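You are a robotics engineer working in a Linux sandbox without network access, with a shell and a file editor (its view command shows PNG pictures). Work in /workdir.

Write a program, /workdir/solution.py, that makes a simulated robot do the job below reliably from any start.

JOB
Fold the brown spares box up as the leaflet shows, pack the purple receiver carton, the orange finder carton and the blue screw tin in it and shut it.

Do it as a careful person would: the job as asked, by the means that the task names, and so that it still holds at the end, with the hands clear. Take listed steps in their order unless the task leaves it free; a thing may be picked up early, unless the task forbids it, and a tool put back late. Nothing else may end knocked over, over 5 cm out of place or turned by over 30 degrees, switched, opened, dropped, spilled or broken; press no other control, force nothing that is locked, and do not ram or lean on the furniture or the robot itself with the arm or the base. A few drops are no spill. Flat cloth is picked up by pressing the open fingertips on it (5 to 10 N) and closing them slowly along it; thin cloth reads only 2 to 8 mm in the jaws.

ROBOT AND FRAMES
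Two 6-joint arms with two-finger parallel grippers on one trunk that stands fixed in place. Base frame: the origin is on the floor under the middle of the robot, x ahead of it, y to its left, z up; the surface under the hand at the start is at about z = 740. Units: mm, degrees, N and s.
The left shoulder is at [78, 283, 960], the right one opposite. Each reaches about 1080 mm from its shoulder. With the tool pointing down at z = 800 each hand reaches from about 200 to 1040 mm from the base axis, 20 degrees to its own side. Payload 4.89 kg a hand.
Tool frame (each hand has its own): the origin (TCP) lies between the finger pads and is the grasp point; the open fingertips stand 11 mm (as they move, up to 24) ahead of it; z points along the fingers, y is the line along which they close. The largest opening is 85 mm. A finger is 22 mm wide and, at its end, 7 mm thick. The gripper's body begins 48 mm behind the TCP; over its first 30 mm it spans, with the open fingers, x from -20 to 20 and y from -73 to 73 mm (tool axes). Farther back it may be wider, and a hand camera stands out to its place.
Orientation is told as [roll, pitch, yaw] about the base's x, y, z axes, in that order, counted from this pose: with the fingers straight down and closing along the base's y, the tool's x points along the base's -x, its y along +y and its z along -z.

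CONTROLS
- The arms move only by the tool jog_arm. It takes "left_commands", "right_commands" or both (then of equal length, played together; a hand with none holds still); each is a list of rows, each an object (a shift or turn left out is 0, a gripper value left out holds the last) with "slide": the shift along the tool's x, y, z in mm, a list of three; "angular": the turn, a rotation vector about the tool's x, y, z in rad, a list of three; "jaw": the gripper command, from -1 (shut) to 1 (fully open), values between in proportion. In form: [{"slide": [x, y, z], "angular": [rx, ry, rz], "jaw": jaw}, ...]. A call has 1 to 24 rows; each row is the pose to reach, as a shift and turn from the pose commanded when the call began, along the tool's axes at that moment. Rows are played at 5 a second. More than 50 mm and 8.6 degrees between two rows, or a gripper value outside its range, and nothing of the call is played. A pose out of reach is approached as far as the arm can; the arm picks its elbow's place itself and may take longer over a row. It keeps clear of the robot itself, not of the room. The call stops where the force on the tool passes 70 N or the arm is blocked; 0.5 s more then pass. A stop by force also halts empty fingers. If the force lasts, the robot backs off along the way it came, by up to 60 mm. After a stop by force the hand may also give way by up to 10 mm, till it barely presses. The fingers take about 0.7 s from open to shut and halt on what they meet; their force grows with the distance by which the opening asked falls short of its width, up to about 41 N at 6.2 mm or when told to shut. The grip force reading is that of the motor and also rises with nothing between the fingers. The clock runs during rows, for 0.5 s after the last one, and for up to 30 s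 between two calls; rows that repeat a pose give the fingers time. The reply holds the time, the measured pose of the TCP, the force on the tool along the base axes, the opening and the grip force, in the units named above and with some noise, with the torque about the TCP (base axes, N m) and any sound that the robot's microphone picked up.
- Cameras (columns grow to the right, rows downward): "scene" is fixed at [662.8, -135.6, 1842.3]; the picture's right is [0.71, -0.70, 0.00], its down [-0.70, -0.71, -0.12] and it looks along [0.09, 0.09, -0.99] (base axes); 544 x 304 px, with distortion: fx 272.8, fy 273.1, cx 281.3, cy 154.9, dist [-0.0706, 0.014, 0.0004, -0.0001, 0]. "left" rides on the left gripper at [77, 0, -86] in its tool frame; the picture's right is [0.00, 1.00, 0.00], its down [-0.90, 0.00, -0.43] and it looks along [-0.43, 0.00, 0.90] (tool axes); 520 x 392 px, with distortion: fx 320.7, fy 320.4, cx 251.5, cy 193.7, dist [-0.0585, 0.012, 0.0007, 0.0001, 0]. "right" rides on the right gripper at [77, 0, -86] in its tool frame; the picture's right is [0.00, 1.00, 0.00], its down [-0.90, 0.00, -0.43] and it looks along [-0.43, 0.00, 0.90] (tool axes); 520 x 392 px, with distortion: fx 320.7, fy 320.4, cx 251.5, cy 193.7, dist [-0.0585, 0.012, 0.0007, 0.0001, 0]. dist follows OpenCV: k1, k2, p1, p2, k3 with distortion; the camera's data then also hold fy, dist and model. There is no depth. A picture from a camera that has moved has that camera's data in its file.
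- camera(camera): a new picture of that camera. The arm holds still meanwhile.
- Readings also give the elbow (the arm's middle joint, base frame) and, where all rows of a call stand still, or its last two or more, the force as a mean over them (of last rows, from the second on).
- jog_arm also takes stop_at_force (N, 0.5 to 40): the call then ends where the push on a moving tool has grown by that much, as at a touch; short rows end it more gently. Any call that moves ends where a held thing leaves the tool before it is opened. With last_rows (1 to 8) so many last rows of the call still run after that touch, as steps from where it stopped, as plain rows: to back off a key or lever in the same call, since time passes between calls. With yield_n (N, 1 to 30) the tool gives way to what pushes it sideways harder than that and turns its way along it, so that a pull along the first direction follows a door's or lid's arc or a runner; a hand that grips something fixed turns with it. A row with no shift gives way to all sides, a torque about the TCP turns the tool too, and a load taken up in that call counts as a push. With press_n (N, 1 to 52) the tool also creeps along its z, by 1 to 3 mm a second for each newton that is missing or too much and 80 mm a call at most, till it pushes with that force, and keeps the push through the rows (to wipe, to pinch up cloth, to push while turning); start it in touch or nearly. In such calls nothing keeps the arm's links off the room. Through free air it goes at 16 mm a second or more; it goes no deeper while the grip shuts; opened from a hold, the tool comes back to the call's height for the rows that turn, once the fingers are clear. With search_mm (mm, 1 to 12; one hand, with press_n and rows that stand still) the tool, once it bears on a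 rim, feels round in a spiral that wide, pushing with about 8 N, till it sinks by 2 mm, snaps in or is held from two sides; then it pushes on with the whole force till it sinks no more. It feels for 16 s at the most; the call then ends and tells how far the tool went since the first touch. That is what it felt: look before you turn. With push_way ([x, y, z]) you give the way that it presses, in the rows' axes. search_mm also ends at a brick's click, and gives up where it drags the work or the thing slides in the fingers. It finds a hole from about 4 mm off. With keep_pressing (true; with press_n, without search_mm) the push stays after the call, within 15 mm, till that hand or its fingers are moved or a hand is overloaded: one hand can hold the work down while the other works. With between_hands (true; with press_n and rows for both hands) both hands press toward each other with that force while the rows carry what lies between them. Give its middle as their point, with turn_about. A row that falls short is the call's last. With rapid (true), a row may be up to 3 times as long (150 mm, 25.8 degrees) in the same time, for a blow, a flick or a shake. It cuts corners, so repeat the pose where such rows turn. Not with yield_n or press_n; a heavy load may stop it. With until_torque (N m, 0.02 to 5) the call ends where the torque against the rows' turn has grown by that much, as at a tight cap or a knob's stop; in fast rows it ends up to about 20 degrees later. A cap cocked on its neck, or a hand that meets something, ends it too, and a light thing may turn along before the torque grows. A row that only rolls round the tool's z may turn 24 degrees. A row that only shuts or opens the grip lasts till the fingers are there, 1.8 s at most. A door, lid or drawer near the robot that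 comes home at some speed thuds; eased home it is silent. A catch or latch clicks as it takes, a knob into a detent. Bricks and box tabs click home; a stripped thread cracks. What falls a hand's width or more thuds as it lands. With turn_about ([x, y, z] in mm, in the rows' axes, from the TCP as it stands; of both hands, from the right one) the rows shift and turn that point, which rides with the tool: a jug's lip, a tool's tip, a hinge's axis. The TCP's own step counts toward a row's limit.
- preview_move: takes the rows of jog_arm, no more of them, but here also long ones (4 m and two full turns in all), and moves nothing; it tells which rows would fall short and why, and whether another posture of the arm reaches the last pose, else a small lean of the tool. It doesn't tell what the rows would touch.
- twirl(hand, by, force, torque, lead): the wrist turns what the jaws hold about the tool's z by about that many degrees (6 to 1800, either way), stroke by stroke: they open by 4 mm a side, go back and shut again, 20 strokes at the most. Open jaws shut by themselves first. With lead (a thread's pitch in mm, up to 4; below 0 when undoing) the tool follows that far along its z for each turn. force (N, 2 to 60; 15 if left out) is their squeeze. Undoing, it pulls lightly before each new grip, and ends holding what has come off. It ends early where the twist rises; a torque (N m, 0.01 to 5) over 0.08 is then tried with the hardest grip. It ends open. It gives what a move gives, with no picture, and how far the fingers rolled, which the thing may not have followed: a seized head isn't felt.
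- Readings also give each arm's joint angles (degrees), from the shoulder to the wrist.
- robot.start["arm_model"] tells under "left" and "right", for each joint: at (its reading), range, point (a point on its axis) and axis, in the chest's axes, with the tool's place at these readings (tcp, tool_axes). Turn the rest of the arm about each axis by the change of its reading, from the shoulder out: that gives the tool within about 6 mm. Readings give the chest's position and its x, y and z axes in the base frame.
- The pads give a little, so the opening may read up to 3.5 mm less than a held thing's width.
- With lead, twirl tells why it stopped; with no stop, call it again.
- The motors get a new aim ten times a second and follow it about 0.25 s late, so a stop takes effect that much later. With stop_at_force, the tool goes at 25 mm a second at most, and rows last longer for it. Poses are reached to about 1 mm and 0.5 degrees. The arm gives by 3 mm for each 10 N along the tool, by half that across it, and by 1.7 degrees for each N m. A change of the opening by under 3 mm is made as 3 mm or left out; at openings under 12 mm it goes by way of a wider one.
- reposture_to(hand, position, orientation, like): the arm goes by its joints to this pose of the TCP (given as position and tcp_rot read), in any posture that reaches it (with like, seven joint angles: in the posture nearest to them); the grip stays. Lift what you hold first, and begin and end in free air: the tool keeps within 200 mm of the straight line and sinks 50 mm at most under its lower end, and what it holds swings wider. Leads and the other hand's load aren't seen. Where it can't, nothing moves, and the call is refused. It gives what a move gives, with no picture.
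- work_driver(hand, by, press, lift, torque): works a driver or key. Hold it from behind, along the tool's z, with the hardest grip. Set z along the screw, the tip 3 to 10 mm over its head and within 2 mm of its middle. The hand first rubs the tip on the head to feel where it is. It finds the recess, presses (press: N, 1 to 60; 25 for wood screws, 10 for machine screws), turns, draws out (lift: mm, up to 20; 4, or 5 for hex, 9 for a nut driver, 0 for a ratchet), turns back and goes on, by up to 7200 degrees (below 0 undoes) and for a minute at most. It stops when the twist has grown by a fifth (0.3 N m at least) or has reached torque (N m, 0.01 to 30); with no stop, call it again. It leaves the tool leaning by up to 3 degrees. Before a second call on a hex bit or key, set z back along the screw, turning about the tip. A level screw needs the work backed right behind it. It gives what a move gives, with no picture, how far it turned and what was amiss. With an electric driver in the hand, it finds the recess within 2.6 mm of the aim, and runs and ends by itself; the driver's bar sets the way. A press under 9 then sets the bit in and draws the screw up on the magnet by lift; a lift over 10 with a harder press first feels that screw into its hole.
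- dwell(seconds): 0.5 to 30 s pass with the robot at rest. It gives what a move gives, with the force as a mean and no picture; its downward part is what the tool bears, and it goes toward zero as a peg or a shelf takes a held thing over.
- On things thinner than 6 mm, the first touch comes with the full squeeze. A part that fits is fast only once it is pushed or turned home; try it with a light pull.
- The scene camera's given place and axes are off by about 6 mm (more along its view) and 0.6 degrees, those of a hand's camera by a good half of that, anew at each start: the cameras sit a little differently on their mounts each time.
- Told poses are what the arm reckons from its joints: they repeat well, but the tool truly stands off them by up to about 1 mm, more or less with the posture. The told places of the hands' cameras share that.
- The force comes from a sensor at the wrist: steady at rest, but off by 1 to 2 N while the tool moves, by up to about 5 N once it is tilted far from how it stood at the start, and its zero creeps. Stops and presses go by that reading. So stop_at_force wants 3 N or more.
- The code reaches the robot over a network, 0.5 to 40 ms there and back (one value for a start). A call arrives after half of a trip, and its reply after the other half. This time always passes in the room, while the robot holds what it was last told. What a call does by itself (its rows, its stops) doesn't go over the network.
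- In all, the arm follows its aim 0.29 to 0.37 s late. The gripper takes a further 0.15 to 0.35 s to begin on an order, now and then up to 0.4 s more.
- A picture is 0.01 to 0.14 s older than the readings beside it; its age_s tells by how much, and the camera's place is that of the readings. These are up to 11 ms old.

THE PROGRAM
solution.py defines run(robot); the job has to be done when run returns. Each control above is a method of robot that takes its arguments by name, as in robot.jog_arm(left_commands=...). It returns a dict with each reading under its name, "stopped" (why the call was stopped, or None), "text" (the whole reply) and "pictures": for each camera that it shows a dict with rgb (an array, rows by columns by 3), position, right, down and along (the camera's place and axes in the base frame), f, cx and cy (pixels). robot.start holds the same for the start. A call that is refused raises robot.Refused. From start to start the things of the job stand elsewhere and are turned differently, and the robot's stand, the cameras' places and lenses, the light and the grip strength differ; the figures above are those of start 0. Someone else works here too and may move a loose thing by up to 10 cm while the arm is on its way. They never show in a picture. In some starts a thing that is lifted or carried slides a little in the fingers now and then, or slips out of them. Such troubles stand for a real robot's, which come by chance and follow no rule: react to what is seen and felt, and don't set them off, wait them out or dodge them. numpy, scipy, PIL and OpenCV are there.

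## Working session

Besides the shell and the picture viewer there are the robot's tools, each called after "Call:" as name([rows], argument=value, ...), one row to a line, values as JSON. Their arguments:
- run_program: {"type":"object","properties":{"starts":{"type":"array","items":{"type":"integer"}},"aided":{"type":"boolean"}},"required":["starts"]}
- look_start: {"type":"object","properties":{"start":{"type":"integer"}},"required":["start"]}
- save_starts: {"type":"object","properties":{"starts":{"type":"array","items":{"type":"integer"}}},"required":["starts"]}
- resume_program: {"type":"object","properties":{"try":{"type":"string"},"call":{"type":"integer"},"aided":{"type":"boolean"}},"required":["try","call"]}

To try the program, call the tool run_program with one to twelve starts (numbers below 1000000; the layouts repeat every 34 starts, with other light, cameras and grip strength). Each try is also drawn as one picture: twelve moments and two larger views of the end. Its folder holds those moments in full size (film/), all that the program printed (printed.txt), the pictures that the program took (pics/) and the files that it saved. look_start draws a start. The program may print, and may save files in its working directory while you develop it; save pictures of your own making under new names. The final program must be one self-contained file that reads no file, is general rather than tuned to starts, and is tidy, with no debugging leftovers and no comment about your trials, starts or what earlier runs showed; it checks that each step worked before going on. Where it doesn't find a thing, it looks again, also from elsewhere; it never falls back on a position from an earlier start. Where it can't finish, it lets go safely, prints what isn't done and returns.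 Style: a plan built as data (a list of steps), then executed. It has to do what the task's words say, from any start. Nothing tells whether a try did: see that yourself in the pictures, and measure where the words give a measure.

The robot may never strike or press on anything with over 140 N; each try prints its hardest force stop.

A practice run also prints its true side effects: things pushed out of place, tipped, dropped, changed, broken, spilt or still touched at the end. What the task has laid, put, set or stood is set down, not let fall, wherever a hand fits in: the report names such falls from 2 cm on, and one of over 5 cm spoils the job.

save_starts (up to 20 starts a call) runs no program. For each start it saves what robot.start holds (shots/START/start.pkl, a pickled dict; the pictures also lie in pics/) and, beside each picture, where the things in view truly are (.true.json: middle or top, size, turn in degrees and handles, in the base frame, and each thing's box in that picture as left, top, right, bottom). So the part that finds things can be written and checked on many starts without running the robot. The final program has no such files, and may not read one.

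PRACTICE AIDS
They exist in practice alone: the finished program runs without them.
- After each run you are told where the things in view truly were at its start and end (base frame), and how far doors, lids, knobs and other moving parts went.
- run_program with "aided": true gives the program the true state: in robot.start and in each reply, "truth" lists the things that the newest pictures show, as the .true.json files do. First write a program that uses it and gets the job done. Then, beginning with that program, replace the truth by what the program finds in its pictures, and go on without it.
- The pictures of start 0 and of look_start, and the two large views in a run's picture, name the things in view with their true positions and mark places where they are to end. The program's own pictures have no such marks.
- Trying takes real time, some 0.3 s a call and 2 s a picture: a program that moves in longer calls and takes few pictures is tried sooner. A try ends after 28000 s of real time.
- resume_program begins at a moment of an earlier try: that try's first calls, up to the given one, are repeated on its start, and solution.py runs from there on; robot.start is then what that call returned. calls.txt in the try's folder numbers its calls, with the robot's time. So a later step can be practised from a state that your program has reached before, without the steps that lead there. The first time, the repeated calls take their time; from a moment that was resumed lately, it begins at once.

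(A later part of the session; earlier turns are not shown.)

Call:
run_program(starts=[340,341,343,344,347,349], aided=false)

```text
start 340: the program ran to its end; ended at 1000 s after 422 calls; force stops 0; side effects: none; picture: runs/078_start340/film.png
truly, at the start (base frame, mm): brown spares box middle [829.0, 79.0, 741.0], turned 136.0 degrees; purple receiver carton middle [766.0, 338.0, 749.0], turned -171.0 degrees; brown spares box inside top [828.0, 78.0, 743.0], turned 136.0 degrees; orange finder carton middle [818.0, 426.0, 749.0], turned 70.0 degrees; blue screw tin middle [884.0, -406.0, 749.0], turned -162.0 degrees; brown spares box lid flap middle [629.0, -128.0, 741.0], turned to 0.0 degrees (shut 90.0, open 0.0); brown spares box left lid wing middle [763.0, -134.0, 741.0], turned to 0.0 degrees (shut 90.0, open 0.0); brown spares box lid middle [692.0, -62.0, 741.0], turned to 0.0 degrees (shut 90.0, open 0.0); brown spares box right lid wing middle [618.0, 5.0, 741.0], turned to 0.0 degrees (shut 90.0, open 0.0); brown spares box left back ear middle [839.0, -70.0, 741.0], turned to 0.0 degrees (shut 90.0, open 0.0); brown spares box right front ear middle [820.0, 229.0, 741.0], turned to -0.0 degrees (shut 90.0, open 0.0); brown spares box back wall middle [759.0, 6.0, 741.0], turned to -0.0 degrees (shut 90.0, open 0.0); brown spares box right side middle [749.0, 156.0, 741.0], turned to 0.0 degrees (shut 90.0, open 0.0); brown spares box right back ear middle [680.0, 83.0, 741.0], turned to 0.0 degrees (shut 90.0, open 0.0)
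truly, at the end (base frame, mm): brown spares box middle [735.0, 110.0, 741.0], turned -177.0 degrees; purple receiver carton middle [770.0, 125.0, 752.0], turned 3.0 degrees; brown spares box inside top [735.0, 108.0, 743.0], turned -177.0 degrees; orange finder carton middle [696.0, 122.0, 752.0], turned 4.0 degrees; brown spares box right lid wing middle [656.0, 101.0, 769.0], turned to 96.1 degrees (shut 90.0, open 0.0); brown spares box right side middle [649.0, 105.0, 766.0], turned to 89.9 degrees (shut 90.0, open 0.0); brown spares box wall top middle [731.0, 183.0, 789.0], turned to 91.2 degrees (shut 90.0, open 0.0); brown spares box lid middle [736.0, 103.0, 788.0], turned to 93.9 degrees (shut 90.0, open 0.0); brown spares box lid flap middle [732.0, 175.0, 766.0], turned to 85.8 degrees (shut 90.0, open 0.0); brown spares box inner wall middle [731.0, 179.0, 766.0], turned to 87.9 degrees (shut 90.0, open 0.0); brown spares box front wall middle [731.0, 186.0, 766.0], turned to 89.4 degrees (shut 90.0, open 0.0); brown spares box right back ear middle [680.0, 33.0, 765.0], turned to 89.4 degrees (shut 90.0, open 0.0); brown spares box back wall middle [740.0, 32.0, 766.0], turned to 87.5 degrees (shut 90.0, open 0.0); brown spares box left lid wing middle [815.0, 110.0, 770.0], turned to 96.7 degrees (shut 90.0, open 0.0); brown spares box left side middle [822.0, 115.0, 766.0], turned to 89.5 degrees (shut 90.0, open 0.0); brown spares box left back ear middle [799.0, 40.0, 766.0], turned to 89.4 degrees (shut 90.0, open 0.0)
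truly, parts that move: brown spares box lid flap turns from 90 (shut) to 0 (open) degrees: 0 at the start, 0 to 110.7 on the way, 85.8 at the end; brown spares box left lid wing turns from 90 (shut) to 0 (open) degrees: 0 at the start, 0 to 164.4 on the way, 96.7 at the end; brown spares box lid turns from 90 (shut) to 0 (open) degrees: 0 at the start, -0.3 to 93.9 on the way, 93.9 at the end; brown spares box right lid wing turns from 90 (shut) to 0 (open) degrees: 0 at the start, 0 to 162.9 on the way, 96.1 at the end; brown spares box left back ear turns from 90 (shut) to 0 (open) degrees: 0 at the start, -64.5 to 163.6 on the way, 89.4 at the end; brown spares box right front ear turns from 90 (shut) to 0 (open) degrees: -0 at the start, -59.7 to 158.5 on the way, 89.6 at the end; brown spares box back wall turns from 90 (shut) to 0 (open) degrees: -0 at the start, -0.2 to 90.5 on the way, 87.5 at the end; brown spares box right side turns from 90 (shut) to 0 (open) degrees: 0 at the start, 0 to 154.9 on the way, 89.9 at the end
done: fold the right side up
done: fold the left side up
done: turn the left front ear in
done: turn the right back ear in
done: turn the right front ear in
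done: turn the left back ear in
done: stand the front wall up
done: roll the inner wall in
done: press the tabs home
done: fold the back wall up
done: fold the flap up
done: fold the right wing up
done: fold the left wing up
done: set the box on its floor
done: pack the purple receiver carton
done: pack the orange finder carton
done: pack the blue screw tin
done: shut the lid
The box is folded, packed and shut.

start 341: the program ran to its end; ended at 984 s after 418 calls; force stops 0; side effects: none; picture: runs/078_start341/film.png
truly, at the start (base frame, mm): brown spares box middle [782.0, 115.0, 741.0], turned 171.0 degrees; purple receiver carton middle [712.0, 402.0, 749.0], turned -167.0 degrees; brown spares box inside top [781.0, 113.0, 743.0], turned 171.0 degrees; orange finder carton middle [806.0, 437.0, 749.0], turned 35.0 degrees; blue screw tin middle [969.0, -304.0, 749.0], turned 26.0 degrees; brown spares box right lid wing middle [650.0, -65.0, 741.0], turned to 0.0 degrees (shut 90.0, open 0.0); brown spares box right back ear middle [656.0, 34.0, 741.0], turned to 0.0 degrees (shut 90.0, open 0.0); brown spares box lid middle [750.0, -79.0, 741.0], turned to 0.0 degrees (shut 90.0, open 0.0); brown spares box lid flap middle [735.0, -168.0, 741.0], turned to 0.0 degrees (shut 90.0, open 0.0); brown spares box back wall middle [765.0, 16.0, 741.0], turned to -0.0 degrees (shut 90.0, open 0.0); brown spares box right side middle [672.0, 133.0, 741.0], turned to 0.0 degrees (shut 90.0, open 0.0); brown spares box right front ear middle [689.0, 234.0, 741.0], turned to -0.0 degrees (shut 90.0, open 0.0); brown spares box left lid wing middle [848.0, -98.0, 741.0], turned to 0.0 degrees (shut 90.0, open 0.0); brown spares box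 left back ear middle [874.0, -2.0, 741.0], turned to 0.0 degrees (shut 90.0, open 0.0); brown spares box inner wall middle [807.0, 268.0, 741.0], turned to 0.0 degrees (shut 90.0, open 0.0); brown spares box wall top middle [802.0, 242.0, 741.0], turned to -0.0 degrees (shut 90.0, open 0.0)
truly, at the end (base frame, mm): brown spares box middle [752.0, 86.0, 741.0], turned 172.0 degrees; purple receiver carton middle [788.0, 94.0, 752.0], turned 172.0 degrees; brown spares box inside top [752.0, 84.0, 743.0], turned 172.0 degrees; orange finder carton middle [714.0, 104.0, 752.0], turned -8.0 degrees; brown spares box right lid wing middle [672.0, 93.0, 770.0], turned to 96.5 degrees (shut 90.0, open 0.0); brown spares box right side middle [666.0, 98.0, 766.0], turned to 89.7 degrees (shut 90.0, open 0.0); brown spares box wall top middle [763.0, 158.0, 790.0], turned to 90.1 degrees (shut 90.0, open 0.0); brown spares box lid middle [751.0, 79.0, 789.0], turned to 93.3 degrees (shut 90.0, open 0.0); brown spares box lid flap middle [761.0, 150.0, 768.0], turned to 86.4 degrees (shut 90.0, open 0.0); brown spares box inner wall middle [762.0, 155.0, 766.0], turned to 89.0 degrees (shut 90.0, open 0.0); brown spares box front wall middle [763.0, 162.0, 766.0], turned to 89.4 degrees (shut 90.0, open 0.0); brown spares box right back ear middle [682.0, 22.0, 766.0], turned to 89.4 degrees (shut 90.0, open 0.0); brown spares box back wall middle [741.0, 9.0, 766.0], turned to 87.4 degrees (shut 90.0, open 0.0); brown spares box left lid wing middle [830.0, 70.0, 770.0], turned to 97.6 degrees (shut 90.0, open 0.0); brown spares box left side middle [838.0, 73.0, 766.0], turned to 89.9 degrees (shut 90.0, open 0.0); brown spares box left back ear middle [800.0, 4.0, 765.0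], turned to 89.4 degrees (shut 90.0, open 0.0)
truly, parts that move: brown spares box right lid wing turns from 90 (shut) to 0 (open) degrees: 0 at the start, 0 to 164 on the way, 96.5 at the end; brown spares box right back ear turns from 90 (shut) to 0 (open) degrees: 0 at the start, -58.1 to 165.4 on the way, 89.4 at the end; brown spares box lid turns from 90 (shut) to 0 (open) degrees: 0 at the start, -0.3 to 93.3 on the way, 93.3 at the end; brown spares box lid flap turns from 90 (shut) to 0 (open) degrees: 0 at the start, 0 to 109.4 on the way, 86.4 at the end; brown spares box back wall turns from 90 (shut) to 0 (open) degrees: -0 at the start, -0 to 90.5 on the way, 87.4 at the end; brown spares box right side turns from 90 (shut) to 0 (open) degrees: 0 at the start, 0 to 154.4 on the way, 89.7 at the end; brown spares box right front ear turns from 90 (shut) to 0 (open) degrees: -0 at the start, -58.2 to 166.1 on the way, 89.6 at the end; brown spares box left lid wing turns from 90 (shut) to 0 (open) degrees: 0 at the start, 0 to 166 on the way, 97.6 at the end
done: fold the right side up
done: fold the left side up
done: turn the left front ear in
done: turn the right back ear in
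done: turn the right front ear in
done: turn the left back ear in
done: stand the front wall up
done: roll the inner wall in
done: press the tabs home
done: fold the back wall up
done: fold the right wing up
done: fold the flap up
done: fold the left wing up
done: set the box on its floor
done: pack the purple receiver carton
done: pack the orange finder carton
done: pack the blue screw tin
done: shut the lid
The box is folded, packed and shut.

start 343: the program ran to its end; ended at 1027 s after 438 calls; force stops 0; side effects: none; picture: runs/078_start343/film.png
truly, at the start (base frame, mm): brown spares box middle [786.0, 7.0, 741.0], turned -161.0 degrees; purple receiver carton middle [869.0, 251.0, 749.0], turned 176.0 degrees; brown spares box inside top [786.0, 6.0, 743.0], turned -161.0 degrees; orange finder carton middle [948.0, 268.0, 749.0], turned -176.0 degrees; blue screw tin middle [888.0, -392.0, 749.0], turned 103.0 degrees; brown spares box right lid wing middle [757.0, -214.0, 741.0], turned to 0.0 degrees (shut 90.0, open 0.0); brown spares box right back ear middle [715.0, -124.0, 741.0], turned to 0.0 degrees (shut 90.0, open 0.0); brown spares box right side middle [681.0, -30.0, 741.0], turned to 0.0 degrees (shut 90.0, open 0.0); brown spares box lid middle [851.0, -178.0, 741.0], turned to 0.0 degrees (shut 90.0, open 0.0); brown spares box back wall middle [819.0, -88.0, 741.0], turned to -0.0 degrees (shut 90.0, open 0.0); brown spares box inner wall middle [734.0, 154.0, 741.0], turned to 0.0 degrees (shut 90.0, open 0.0); brown spares box lid flap middle [881.0, -264.0, 741.0], turned to 0.0 degrees (shut 90.0, open 0.0); brown spares box wall top middle [743.0, 128.0, 741.0], turned to -0.0 degrees (shut 90.0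, open 0.0); brown spares box front wall middle [752.0, 102.0, 741.0], turned to -0.0 degrees (shut 90.0, open 0.0); brown spares box right front ear middle [647.0, 67.0, 741.0], turned to -0.0 degrees (shut 90.0, open 0.0); brown spares box left lid wing middle [946.0, -147.0, 741.0], turned to 0.0 degrees (shut 90.0, open 0.0)
truly, at the end (base frame, mm): brown spares box middle [725.0, 42.0, 741.0], turned -172.0 degrees; purple receiver carton middle [759.0, 60.0, 752.0], turned 8.0 degrees; brown spares box inside top [725.0, 40.0, 743.0], turned -172.0 degrees; orange finder carton middle [686.0, 50.0, 752.0], turned 8.0 degrees; brown spares box right lid wing middle [647.0, 26.0, 770.0], turned to 96.9 degrees (shut 90.0, open 0.0); brown spares box right side middle [639.0, 30.0, 766.0], turned to 89.7 degrees (shut 90.0, open 0.0); brown spares box wall top middle [715.0, 115.0, 790.0], turned to 89.5 degrees (shut 90.0, open 0.0); brown spares box lid middle [726.0, 35.0, 788.0], turned to 93.5 degrees (shut 90.0, open 0.0); brown spares box lid flap middle [716.0, 107.0, 767.0], turned to 86.2 degrees (shut 90.0, open 0.0); brown spares box inner wall middle [715.0, 111.0, 766.0], turned to 89.7 degrees (shut 90.0, open 0.0); brown spares box front wall middle [714.0, 118.0, 766.0], turned to 89.4 degrees (shut 90.0, open 0.0); brown spares box right back ear middle [677.0, -39.0, 766.0], turned to 89.4 degrees (shut 90.0, open 0.0); brown spares box back wall middle [736.0, -35.0, 766.0], turned to 87.5 degrees (shut 90.0, open 0.0); brown spares box left lid wing middle [805.0, 49.0, 770.0], turned to 96.9 degrees (shut 90.0, open 0.0); brown spares box left side middle [811.0, 55.0, 766.0], turned to 89.7 degrees (shut 90.0, open 0.0); brown spares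 box left back ear middle [795.0, -22.0, 766.0], turned to 89.4 degrees (shut 90.0, open 0.0)
truly, parts that move: brown spares box right lid wing turns from 90 (shut) to 0 (open) degrees: 0 at the start, 0 to 164.5 on the way, 96.9 at the end; brown spares box right back ear turns from 90 (shut) to 0 (open) degrees: 0 at the start, -65.1 to 159.8 on the way, 89.4 at the end; brown spares box right side turns from 90 (shut) to 0 (open) degrees: 0 at the start, 0 to 156.6 on the way, 89.7 at the end; brown spares box lid turns from 90 (shut) to 0 (open) degrees: 0 at the start, -0.3 to 93.5 on the way, 93.5 at the end; brown spares box back wall turns from 90 (shut) to 0 (open) degrees: -0 at the start, -0.5 to 90.5 on the way, 87.5 at the end; brown spares box inner wall turns from 90 (shut) to 0 (open) degrees: 0 at the start, 0 to 109.1 on the way, 89.7 at the end; brown spares box lid flap turns from 90 (shut) to 0 (open) degrees: 0 at the start, 0 to 111.3 on the way, 86.2 at the end; brown spares box wall top turns from 90 (shut) to 0 (open) degrees: -0 at the start, -0 to 97.1 on the way, 89.5 at the end
done: fold the right side up
done: fold the left side up
done: turn the left front ear in
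done: turn the right back ear in
done: turn the right front ear in
done: turn the left back ear in
done: stand the front wall up
done: roll the inner wall in
done: press the tabs home
done: fold the back wall up
done: fold the flap up
done: fold the right wing up
done: fold the left wing up
done: set the box on its floor
done: pack the purple receiver carton
done: pack the orange finder carton
pack the blue screw tin: the right hand was stopped on its way (stopped in row 5 (right hand): the held thing left the tool; the commanded pose is now the measured one)
done: pack the blue screw tin
done: shut the lid
The box is folded, packed and shut.

start 344: the program ran to its end; ended at 1011 s after 423 calls; force stops 0; side effects: none; picture: runs/078_start344/film.png
truly, at the start (base frame, mm): brown spares box middle [795.0, 51.0, 741.0], turned 158.0 degrees; purple receiver carton middle [889.0, 270.0, 749.0], turned -150.0 degrees; brown spares box inside top [794.0, 49.0, 743.0], turned 158.0 degrees; orange finder carton middle [907.0, 373.0, 749.0], turned -147.0 degrees; blue screw tin middle [761.0, -433.0, 749.0], turned -88.0 degrees; brown spares box right front ear middle [731.0, 188.0, 741.0], turned to -0.0 degrees (shut 90.0, open 0.0); brown spares box right lid wing middle [626.0, -96.0, 741.0], turned to 0.0 degrees (shut 90.0, open 0.0); brown spares box lid flap middle [686.0, -215.0, 741.0], turned to 0.0 degrees (shut 90.0, open 0.0); brown spares box lid middle [720.0, -131.0, 741.0], turned to 0.0 degrees (shut 90.0, open 0.0); brown spares box right side middle [692.0, 93.0, 741.0], turned to 0.0 degrees (shut 90.0, open 0.0); brown spares box inner wall middle [853.0, 195.0, 741.0], turned to 0.0 degrees (shut 90.0, open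 0.0); brown spares box wall top middle [843.0, 170.0, 741.0], turned to -0.0 degrees (shut 90.0, open 0.0); brown spares box front wall middle [833.0, 144.0, 741.0], turned to -0.0 degrees (shut 90.0, open 0.0); brown spares box right back ear middle [655.0, 0.0, 741.0], turned to 0.0 degrees (shut 90.0, open 0.0); brown spares box back wall middle [757.0, -42.0, 741.0], turned to -0.0 degrees (shut 90.0, open 0.0); brown spares box left lid wing middle [812.0, -171.0, 741.0], turned to 0.0 degrees (shut 90.0, open 0.0)
truly, at the end (base frame, mm): brown spares box middle [739.0, 83.0, 741.0], turned 175.0 degrees; purple receiver carton middle [776.0, 91.0, 752.0], turned 175.0 degrees; brown spares box inside top [738.0, 82.0, 743.0], turned 175.0 degrees; orange finder carton middle [701.0, 98.0, 752.0], turned 175.0 degrees; brown spares box right lid wing middle [659.0, 86.0, 770.0], turned to 96.3 degrees (shut 90.0, open 0.0); brown spares box right side middle [652.0, 91.0, 766.0], turned to 89.8 degrees (shut 90.0, open 0.0); brown spares box wall top middle [745.0, 157.0, 789.0], turned to 91.0 degrees (shut 90.0, open 0.0); brown spares box lid middle [738.0, 76.0, 788.0], turned to 93.8 degrees (shut 90.0, open 0.0); brown spares box lid flap middle [744.0, 148.0, 767.0], turned to 85.9 degrees (shut 90.0, open 0.0); brown spares box inner wall middle [745.0, 153.0, 766.0], turned to 88.1 degrees (shut 90.0, open 0.0); brown spares box front wall middle [745.0, 160.0, 766.0], turned to 89.4 degrees (shut 90.0, open 0.0); brown spares box right back ear middle [673.0, 15.0, 766.0], turned to 89.4 degrees (shut 90.0, open 0.0); brown spares box back wall middle [732.0, 6.0, 766.0], turned to 87.5 degrees (shut 90.0, open 0.0); brown spares box left lid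 wing middle [818.0, 72.0, 770.0], turned to 97.3 degrees (shut 90.0, open 0.0); brown spares box left side middle [825.0, 76.0, 766.0], turned to 89.4 degrees (shut 90.0, open 0.0); brown spares box left back ear middle [792.0, 5.0, 766.0], turned to 89.4 degrees (shut 90.0, open 0.0)
truly, parts that move: brown spares box right front ear turns from 90 (shut) to 0 (open) degrees: -0 at the start, -56.6 to 158.3 on the way, 89.6 at the end; brown spares box right lid wing turns from 90 (shut) to 0 (open) degrees: 0 at the start, 0 to 163.4 on the way, 96.3 at the end; brown spares box lid flap turns from 90 (shut) to 0 (open) degrees: 0 at the start, 0 to 108 on the way, 85.9 at the end; brown spares box lid turns from 90 (shut) to 0 (open) degrees: 0 at the start, -0.2 to 93.8 on the way, 93.8 at the end; brown spares box right side turns from 90 (shut) to 0 (open) degrees: 0 at the start, 0 to 153.9 on the way, 89.8 at the end; brown spares box inner wall turns from 90 (shut) to 0 (open) degrees: 0 at the start, 0 to 109.1 on the way, 88.1 at the end; brown spares box wall top turns from 90 (shut) to 0 (open) degrees: -0 at the start, -0 to 96.9 on the way, 91 at the end; brown spares box front wall turns from 90 (shut) to 0 (open) degrees: -0 at the start, -0.1 to 92.4 on the way, 89.4 at the end
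done: fold the right side up
done: fold the left side up
done: turn the left front ear in
done: turn the right back ear in
done: turn the right front ear in
done: turn the left back ear in
done: stand the front wall up
done: roll the inner wall in
done: press the tabs home
done: fold the back wall up
done: fold the right wing up
done: fold the flap up
done: fold the left wing up
done: set the box on its floor
done: pack the purple receiver carton
done: pack the orange finder carton
done: pack the blue screw tin
done: shut the lid
The box is folded, packed and shut.

start 347: the program ran to its end; ended at 1006 s after 422 calls; force stops 0; side effects: none; picture: runs/078_start347/film.png
truly, at the start (base frame, mm): brown spares box middle [814.0, 160.0, 741.0], turned 161.0 degrees; purple receiver carton middle [788.0, 508.0, 749.0], turned -167.0 degrees; brown spares box inside top [813.0, 159.0, 743.0], turned 161.0 degrees; orange finder carton middle [740.0, 395.0, 749.0], turned -104.0 degrees; blue screw tin middle [669.0, -276.0, 749.0], turned 116.0 degrees; brown spares box right lid wing middle [653.0, 5.0, 741.0], turned to 0.0 degrees (shut 90.0, open 0.0); brown spares box right front ear middle [743.0, 293.0, 741.0], turned to -0.0 degrees (shut 90.0, open 0.0); brown spares box lid flap middle [719.0, -111.0, 741.0], turned to 0.0 degrees (shut 90.0, open 0.0); brown spares box lid middle [749.0, -25.0, 741.0], turned to 0.0 degrees (shut 90.0, open 0.0); brown spares box inner wall middle [865.0, 307.0, 741.0], turned to 0.0 degrees (shut 90.0, open 0.0); brown spares box right back ear middle [676.0, 102.0, 741.0], turned to 0.0 degrees (shut 90.0, open 0.0); brown spares box right side middle [709.0, 197.0, 741.0], turned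 to 0.0 degrees (shut 90.0, open 0.0); brown spares box wall top middle [856.0, 281.0, 741.0], turned to -0.0 degrees (shut 90.0, open 0.0); brown spares box front wall middle [847.0, 255.0, 741.0], turned to -0.0 degrees (shut 90.0, open 0.0); brown spares box back wall middle [780.0, 65.0, 741.0], turned to -0.0 degrees (shut 90.0, open 0.0); brown spares box left lid wing middle [842.0, -61.0, 741.0], turned to 0.0 degrees (shut 90.0, open 0.0)
truly, at the end (base frame, mm): brown spares box middle [752.0, 161.0, 741.0], turned 178.0 degrees; purple receiver carton middle [786.0, 174.0, 752.0], turned 178.0 degrees; brown spares box inside top [752.0, 160.0, 743.0], turned 178.0 degrees; orange finder carton middle [714.0, 174.0, 752.0], turned 178.0 degrees; brown spares box right lid wing middle [671.0, 160.0, 770.0], turned to 95.8 degrees (shut 90.0, open 0.0); brown spares box right side middle [665.0, 164.0, 766.0], turned to 90.0 degrees (shut 90.0, open 0.0); brown spares box wall top middle [754.0, 235.0, 790.0], turned to 90.4 degrees (shut 90.0, open 0.0); brown spares box lid middle [751.0, 154.0, 788.0], turned to 93.7 degrees (shut 90.0, open 0.0); brown spares box lid flap middle [754.0, 226.0, 767.0], turned to 86.0 degrees (shut 90.0, open 0.0); brown spares box inner wall middle [754.0, 231.0, 766.0], turned to 88.8 degrees (shut 90.0, open 0.0); brown spares box front wall middle [754.0, 238.0, 766.0], turned to 89.4 degrees (shut 90.0, open 0.0); brown spares box right back ear middle [689.0, 90.0, 765.0], turned to 89.4 degrees (shut 90.0, open 0.0); brown spares box back wall middle [749.0, 84.0, 766.0], turned to 87.5 degrees (shut 90.0, open 0.0); brown spares box left lid wing middle [831.0, 154.0, 770.0], turned to 97.8 degrees (shut 90.0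, open 0.0); brown spares box left side middle [838.0, 158.0, 766.0], turned to 89.4 degrees (shut 90.0, open 0.0); brown spares box left back ear middle [809.0, 86.0, 766.0], turned to 89.4 degrees (shut 90.0, open 0.0)
truly, parts that move: brown spares box right lid wing turns from 90 (shut) to 0 (open) degrees: 0 at the start, 0 to 162.6 on the way, 95.8 at the end; brown spares box right front ear turns from 90 (shut) to 0 (open) degrees: -0 at the start, -61.8 to 157.5 on the way, 89.6 at the end; brown spares box lid flap turns from 90 (shut) to 0 (open) degrees: 0 at the start, 0 to 110.3 on the way, 86 at the end; brown spares box lid turns from 90 (shut) to 0 (open) degrees: 0 at the start, -0.3 to 93.7 on the way, 93.7 at the end; brown spares box inner wall turns from 90 (shut) to 0 (open) degrees: 0 at the start, 0 to 109.4 on the way, 88.8 at the end; brown spares box right back ear turns from 90 (shut) to 0 (open) degrees: 0 at the start, -61.7 to 163.2 on the way, 89.4 at the end; brown spares box right side turns from 90 (shut) to 0 (open) degrees: 0 at the start, 0 to 155.5 on the way, 90 at the end; brown spares box wall top turns from 90 (shut) to 0 (open) degrees: -0 at the start, -0 to 97.1 on the way, 90.4 at the end
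done: fold the right side up
done: fold the left side up
done: turn the left front ear in
done: turn the right back ear in
done: turn the left back ear in
done: turn the right front ear in
done: stand the front wall up
done: roll the inner wall in
done: press the tabs home
done: fold the back wall up
done: fold the right wing up
done: fold the flap up
done: fold the left wing up
done: set the box on its floor
done: pack the purple receiver carton
done: pack the orange finder carton
done: pack the blue screw tin
done: shut the lid
The box is folded, packed and shut.

start 349: the program ran to its end; ended at 999 s after 434 calls; force stops 0; side effects: none; picture: runs/078_start349/film.png
truly, at the start (base frame, mm): brown spares box middle [808.0, 69.0, 741.0], turned -164.0 degrees; purple receiver carton middle [817.0, 420.0, 749.0], turned 3.0 degrees; brown spares box inside top [809.0, 67.0, 743.0], turned -164.0 degrees; orange finder carton middle [944.0, 259.0, 749.0], turned 96.0 degrees; blue screw tin middle [804.0, -285.0, 749.0], turned -73.0 degrees; brown spares box right front ear middle [673.0, 136.0, 741.0], turned to -0.0 degrees (shut 90.0, open 0.0); brown spares box inner wall middle [764.0, 218.0, 741.0], turned to 0.0 degrees (shut 90.0, open 0.0); brown spares box right back ear middle [730.0, -58.0, 741.0], turned to 0.0 degrees (shut 90.0, open 0.0); brown spares box wall top middle [772.0, 192.0, 741.0], turned to -0.0 degrees (shut 90.0, open 0.0); brown spares box right lid wing middle [768.0, -151.0, 741.0], turned to 0.0 degrees (shut 90.0, open 0.0); brown spares box front wall middle [780.0, 166.0, 741.0], turned to -0.0 degrees (shut 90.0, open 0.0); brown spares box right side middle [702.0, 38.0, 741.0], turned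 to 0.0 degrees (shut 90.0, open 0.0)
truly, at the end (base frame, mm): brown spares box middle [748.0, 102.0, 741.0], turned 170.0 degrees; purple receiver carton middle [785.0, 108.0, 752.0], turned -9.0 degrees; brown spares box inside top [748.0, 101.0, 743.0], turned 170.0 degrees; orange finder carton middle [711.0, 121.0, 752.0], turned 171.0 degrees; brown spares box right side middle [663.0, 117.0, 766.0], turned to 90.0 degrees (shut 90.0, open 0.0); brown spares box right lid wing middle [668.0, 111.0, 769.0], turned to 94.6 degrees (shut 90.0, open 0.0); brown spares box wall top middle [761.0, 175.0, 790.0], turned to 90.3 degrees (shut 90.0, open 0.0); brown spares box lid middle [747.0, 95.0, 787.0], turned to 94.2 degrees (shut 90.0, open 0.0); brown spares box inner wall middle [760.0, 171.0, 766.0], turned to 88.8 degrees (shut 90.0, open 0.0); brown spares box lid flap middle [759.0, 167.0, 766.0], turned to 85.5 degrees (shut 90.0, open 0.0); brown spares box front wall middle [761.0, 178.0, 766.0], turned to 89.4 degrees (shut 90.0, open 0.0); brown spares box right back ear middle [677.0, 40.0, 765.0], turned to 89.4 degrees (shut 90.0, open 0.0); brown spares box back wall middle [735.0, 26.0, 766.0], turned to 87.5 degrees (shut 90.0, open 0.0); brown spares box left lid wing middle [826.0, 84.0, 769.0], turned to 97.6 degrees (shut 90.0, open 0.0); brown spares box left side middle [834.0, 88.0, 766.0], turned to 89.7 degrees (shut 90.0, open 0.0); brown spares box left back ear middle [794.0, 20.0, 766.0], turned to 89.4 degrees (shut 90.0, open 0.0)
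truly, parts that move: brown spares box right front ear turns from 90 (shut) to 0 (open) degrees: -0 at the start, -60.1 to 168.6 on the way, 89.6 at the end; brown spares box inner wall turns from 90 (shut) to 0 (open) degrees: 0 at the start, 0 to 110 on the way, 88.8 at the end; brown spares box right back ear turns from 90 (shut) to 0 (open) degrees: 0 at the start, -60.1 to 162.9 on the way, 89.4 at the end; brown spares box wall top turns from 90 (shut) to 0 (open) degrees: -0 at the start, -0 to 97.3 on the way, 90.3 at the end; brown spares box right lid wing turns from 90 (shut) to 0 (open) degrees: 0 at the start, 0 to 160.4 on the way, 94.6 at the end; brown spares box front wall turns from 90 (shut) to 0 (open) degrees: -0 at the start, -0.1 to 94.4 on the way, 89.4 at the end; brown spares box right side turns from 90 (shut) to 0 (open) degrees: 0 at the start, 0 to 155 on the way, 90 at the end; brown spares box left side turns from 90 (shut) to 0 (open) degrees: 0 at the start, 0 to 157.3 on the way, 89.7 at the end
done: fold the right side up
done: fold the left side up
done: turn the left front ear in
done: turn the right back ear in
done: turn the right front ear in
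done: turn the left back ear in
done: stand the front wall up
done: roll the inner wall in
done: press the tabs home
done: fold the back wall up
done: fold the right wing up
done: fold the flap up
done: fold the left wing up
done: set the box on its floor
done: pack the purple receiver carton
done: pack the orange finder carton
pack the blue screw tin: the right hand was stopped on its way (stopped in row 3 (right hand): the held thing left the tool; the commanded pose is now the measured one)
done: pack the blue screw tin
done: shut the lid
The box is folded, packed and shut.
```

```bash
cd /workdir && ls runs/078_start343 runs/078_start343/pics | tr '\n' ' ' | cut -c1-1500; cat > dev/ends.py <<'EOF'
import sys, glob, cv2, numpy as np
rows = []
for r in sorted(glob.glob('/workdir/runs/%s_*' % sys.argv[1])):
    pics = sorted(glob.glob(r + '/pics/*.png'))
    ims = [cv2.resize(cv2.imread(p), (390, 294)) for p in pics[-3::2]]
    cv2.putText(ims[0], r.split('_')[-1], (5, 22), 0, 0.7, (0, 0, 255), 2)
    rows.append(np.hstack(ims))
rows += [rows[0] * 0] * (len(rows) % 2)
cv2.imwrite('/tmp/ends.png', np.vstack([np.hstack(rows[i:i + 2]) for i in range(0, len(rows), 2)]))
EOF
python dev/ends.py 078
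```

```text
runs/078_start343: calls.txt film film.png pics printed.txt solution.py  runs/078_start343/pics: 000_left.json 000_left.png 000_right.json 000_right.png 000_scene.json 000_scene.png 006_scene.json 006_scene.png 009_left.json 009_left.png 014_left.json 014_left.png 021_right.json 021_right.png 025_right.json 025_right.png 029_right.json 029_right.png 033_right.json 033_right.png 040_left.json 040_left.png 045_left.json 045_left.png 056_right.json 056_right.png 087_right.json 087_right.png 105_left.json 105_left.png 116_left.json 116_left.png 133_left.json 133_left.png 140_left.json 140_left.png 151_right.json 151_right.png 158_right.json 158_right.png 170_left.json 170_left.png 177_left.json 177_left.png 189_right.json 189_right.png 196_right.json 196_right.png 209_left.json 209_left.png 226_left.json 226_left.png 254_left.json 254_left.png 260_right.json 260_right.png 270_right.json 270_right.png 278_left.json 278_left.png 288_left.json 288_left.png 298_right.json 298_right.png 314_right.json 314_right.png 326_left.json 326_left.png 343_left.json 343_left.png 354_right.json 354_right.png 370_right.json 370_right.png 375_left.json 375_left.png 386_left.json 386_left.png 389_left.json 389_left.png 400_left.json 400_left.png 404_left.json 404_left.png 416_left.json 416_left.png 419_right.json 419_right.png 429_right.json 429_right.png 432_right.json 432_right.png 437_scene.json 437_scene.png 440_right.json 440_right.png 452_right.json 452_right.png 462_right.json 462_right.png 4
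```

View /tmp/ends.png

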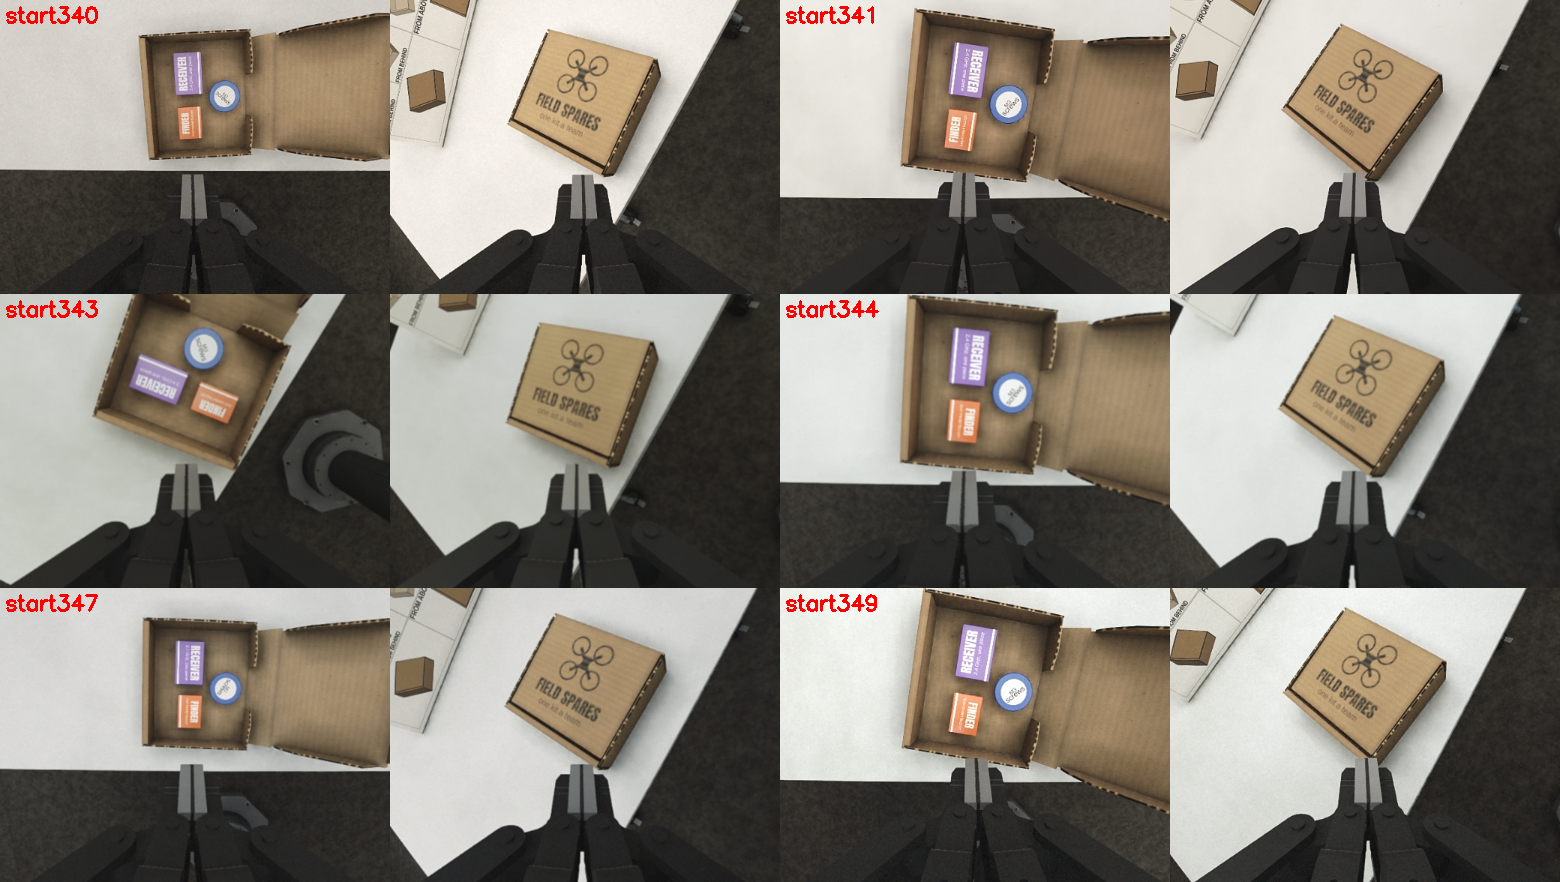

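```bash
cd /workdir && for s in 343 349; do grep -n -B4 -A5 -i "held thing left" runs/078_start$s/calls.txt | tail -12 | cut -c1-260; echo; done; head -3 runs/078_start343/calls.txt | cut -c1-300
```

```text
1 1.3 s jog_arm
2 3.3 s jog_arm
3 5.3 s jog_arm
```

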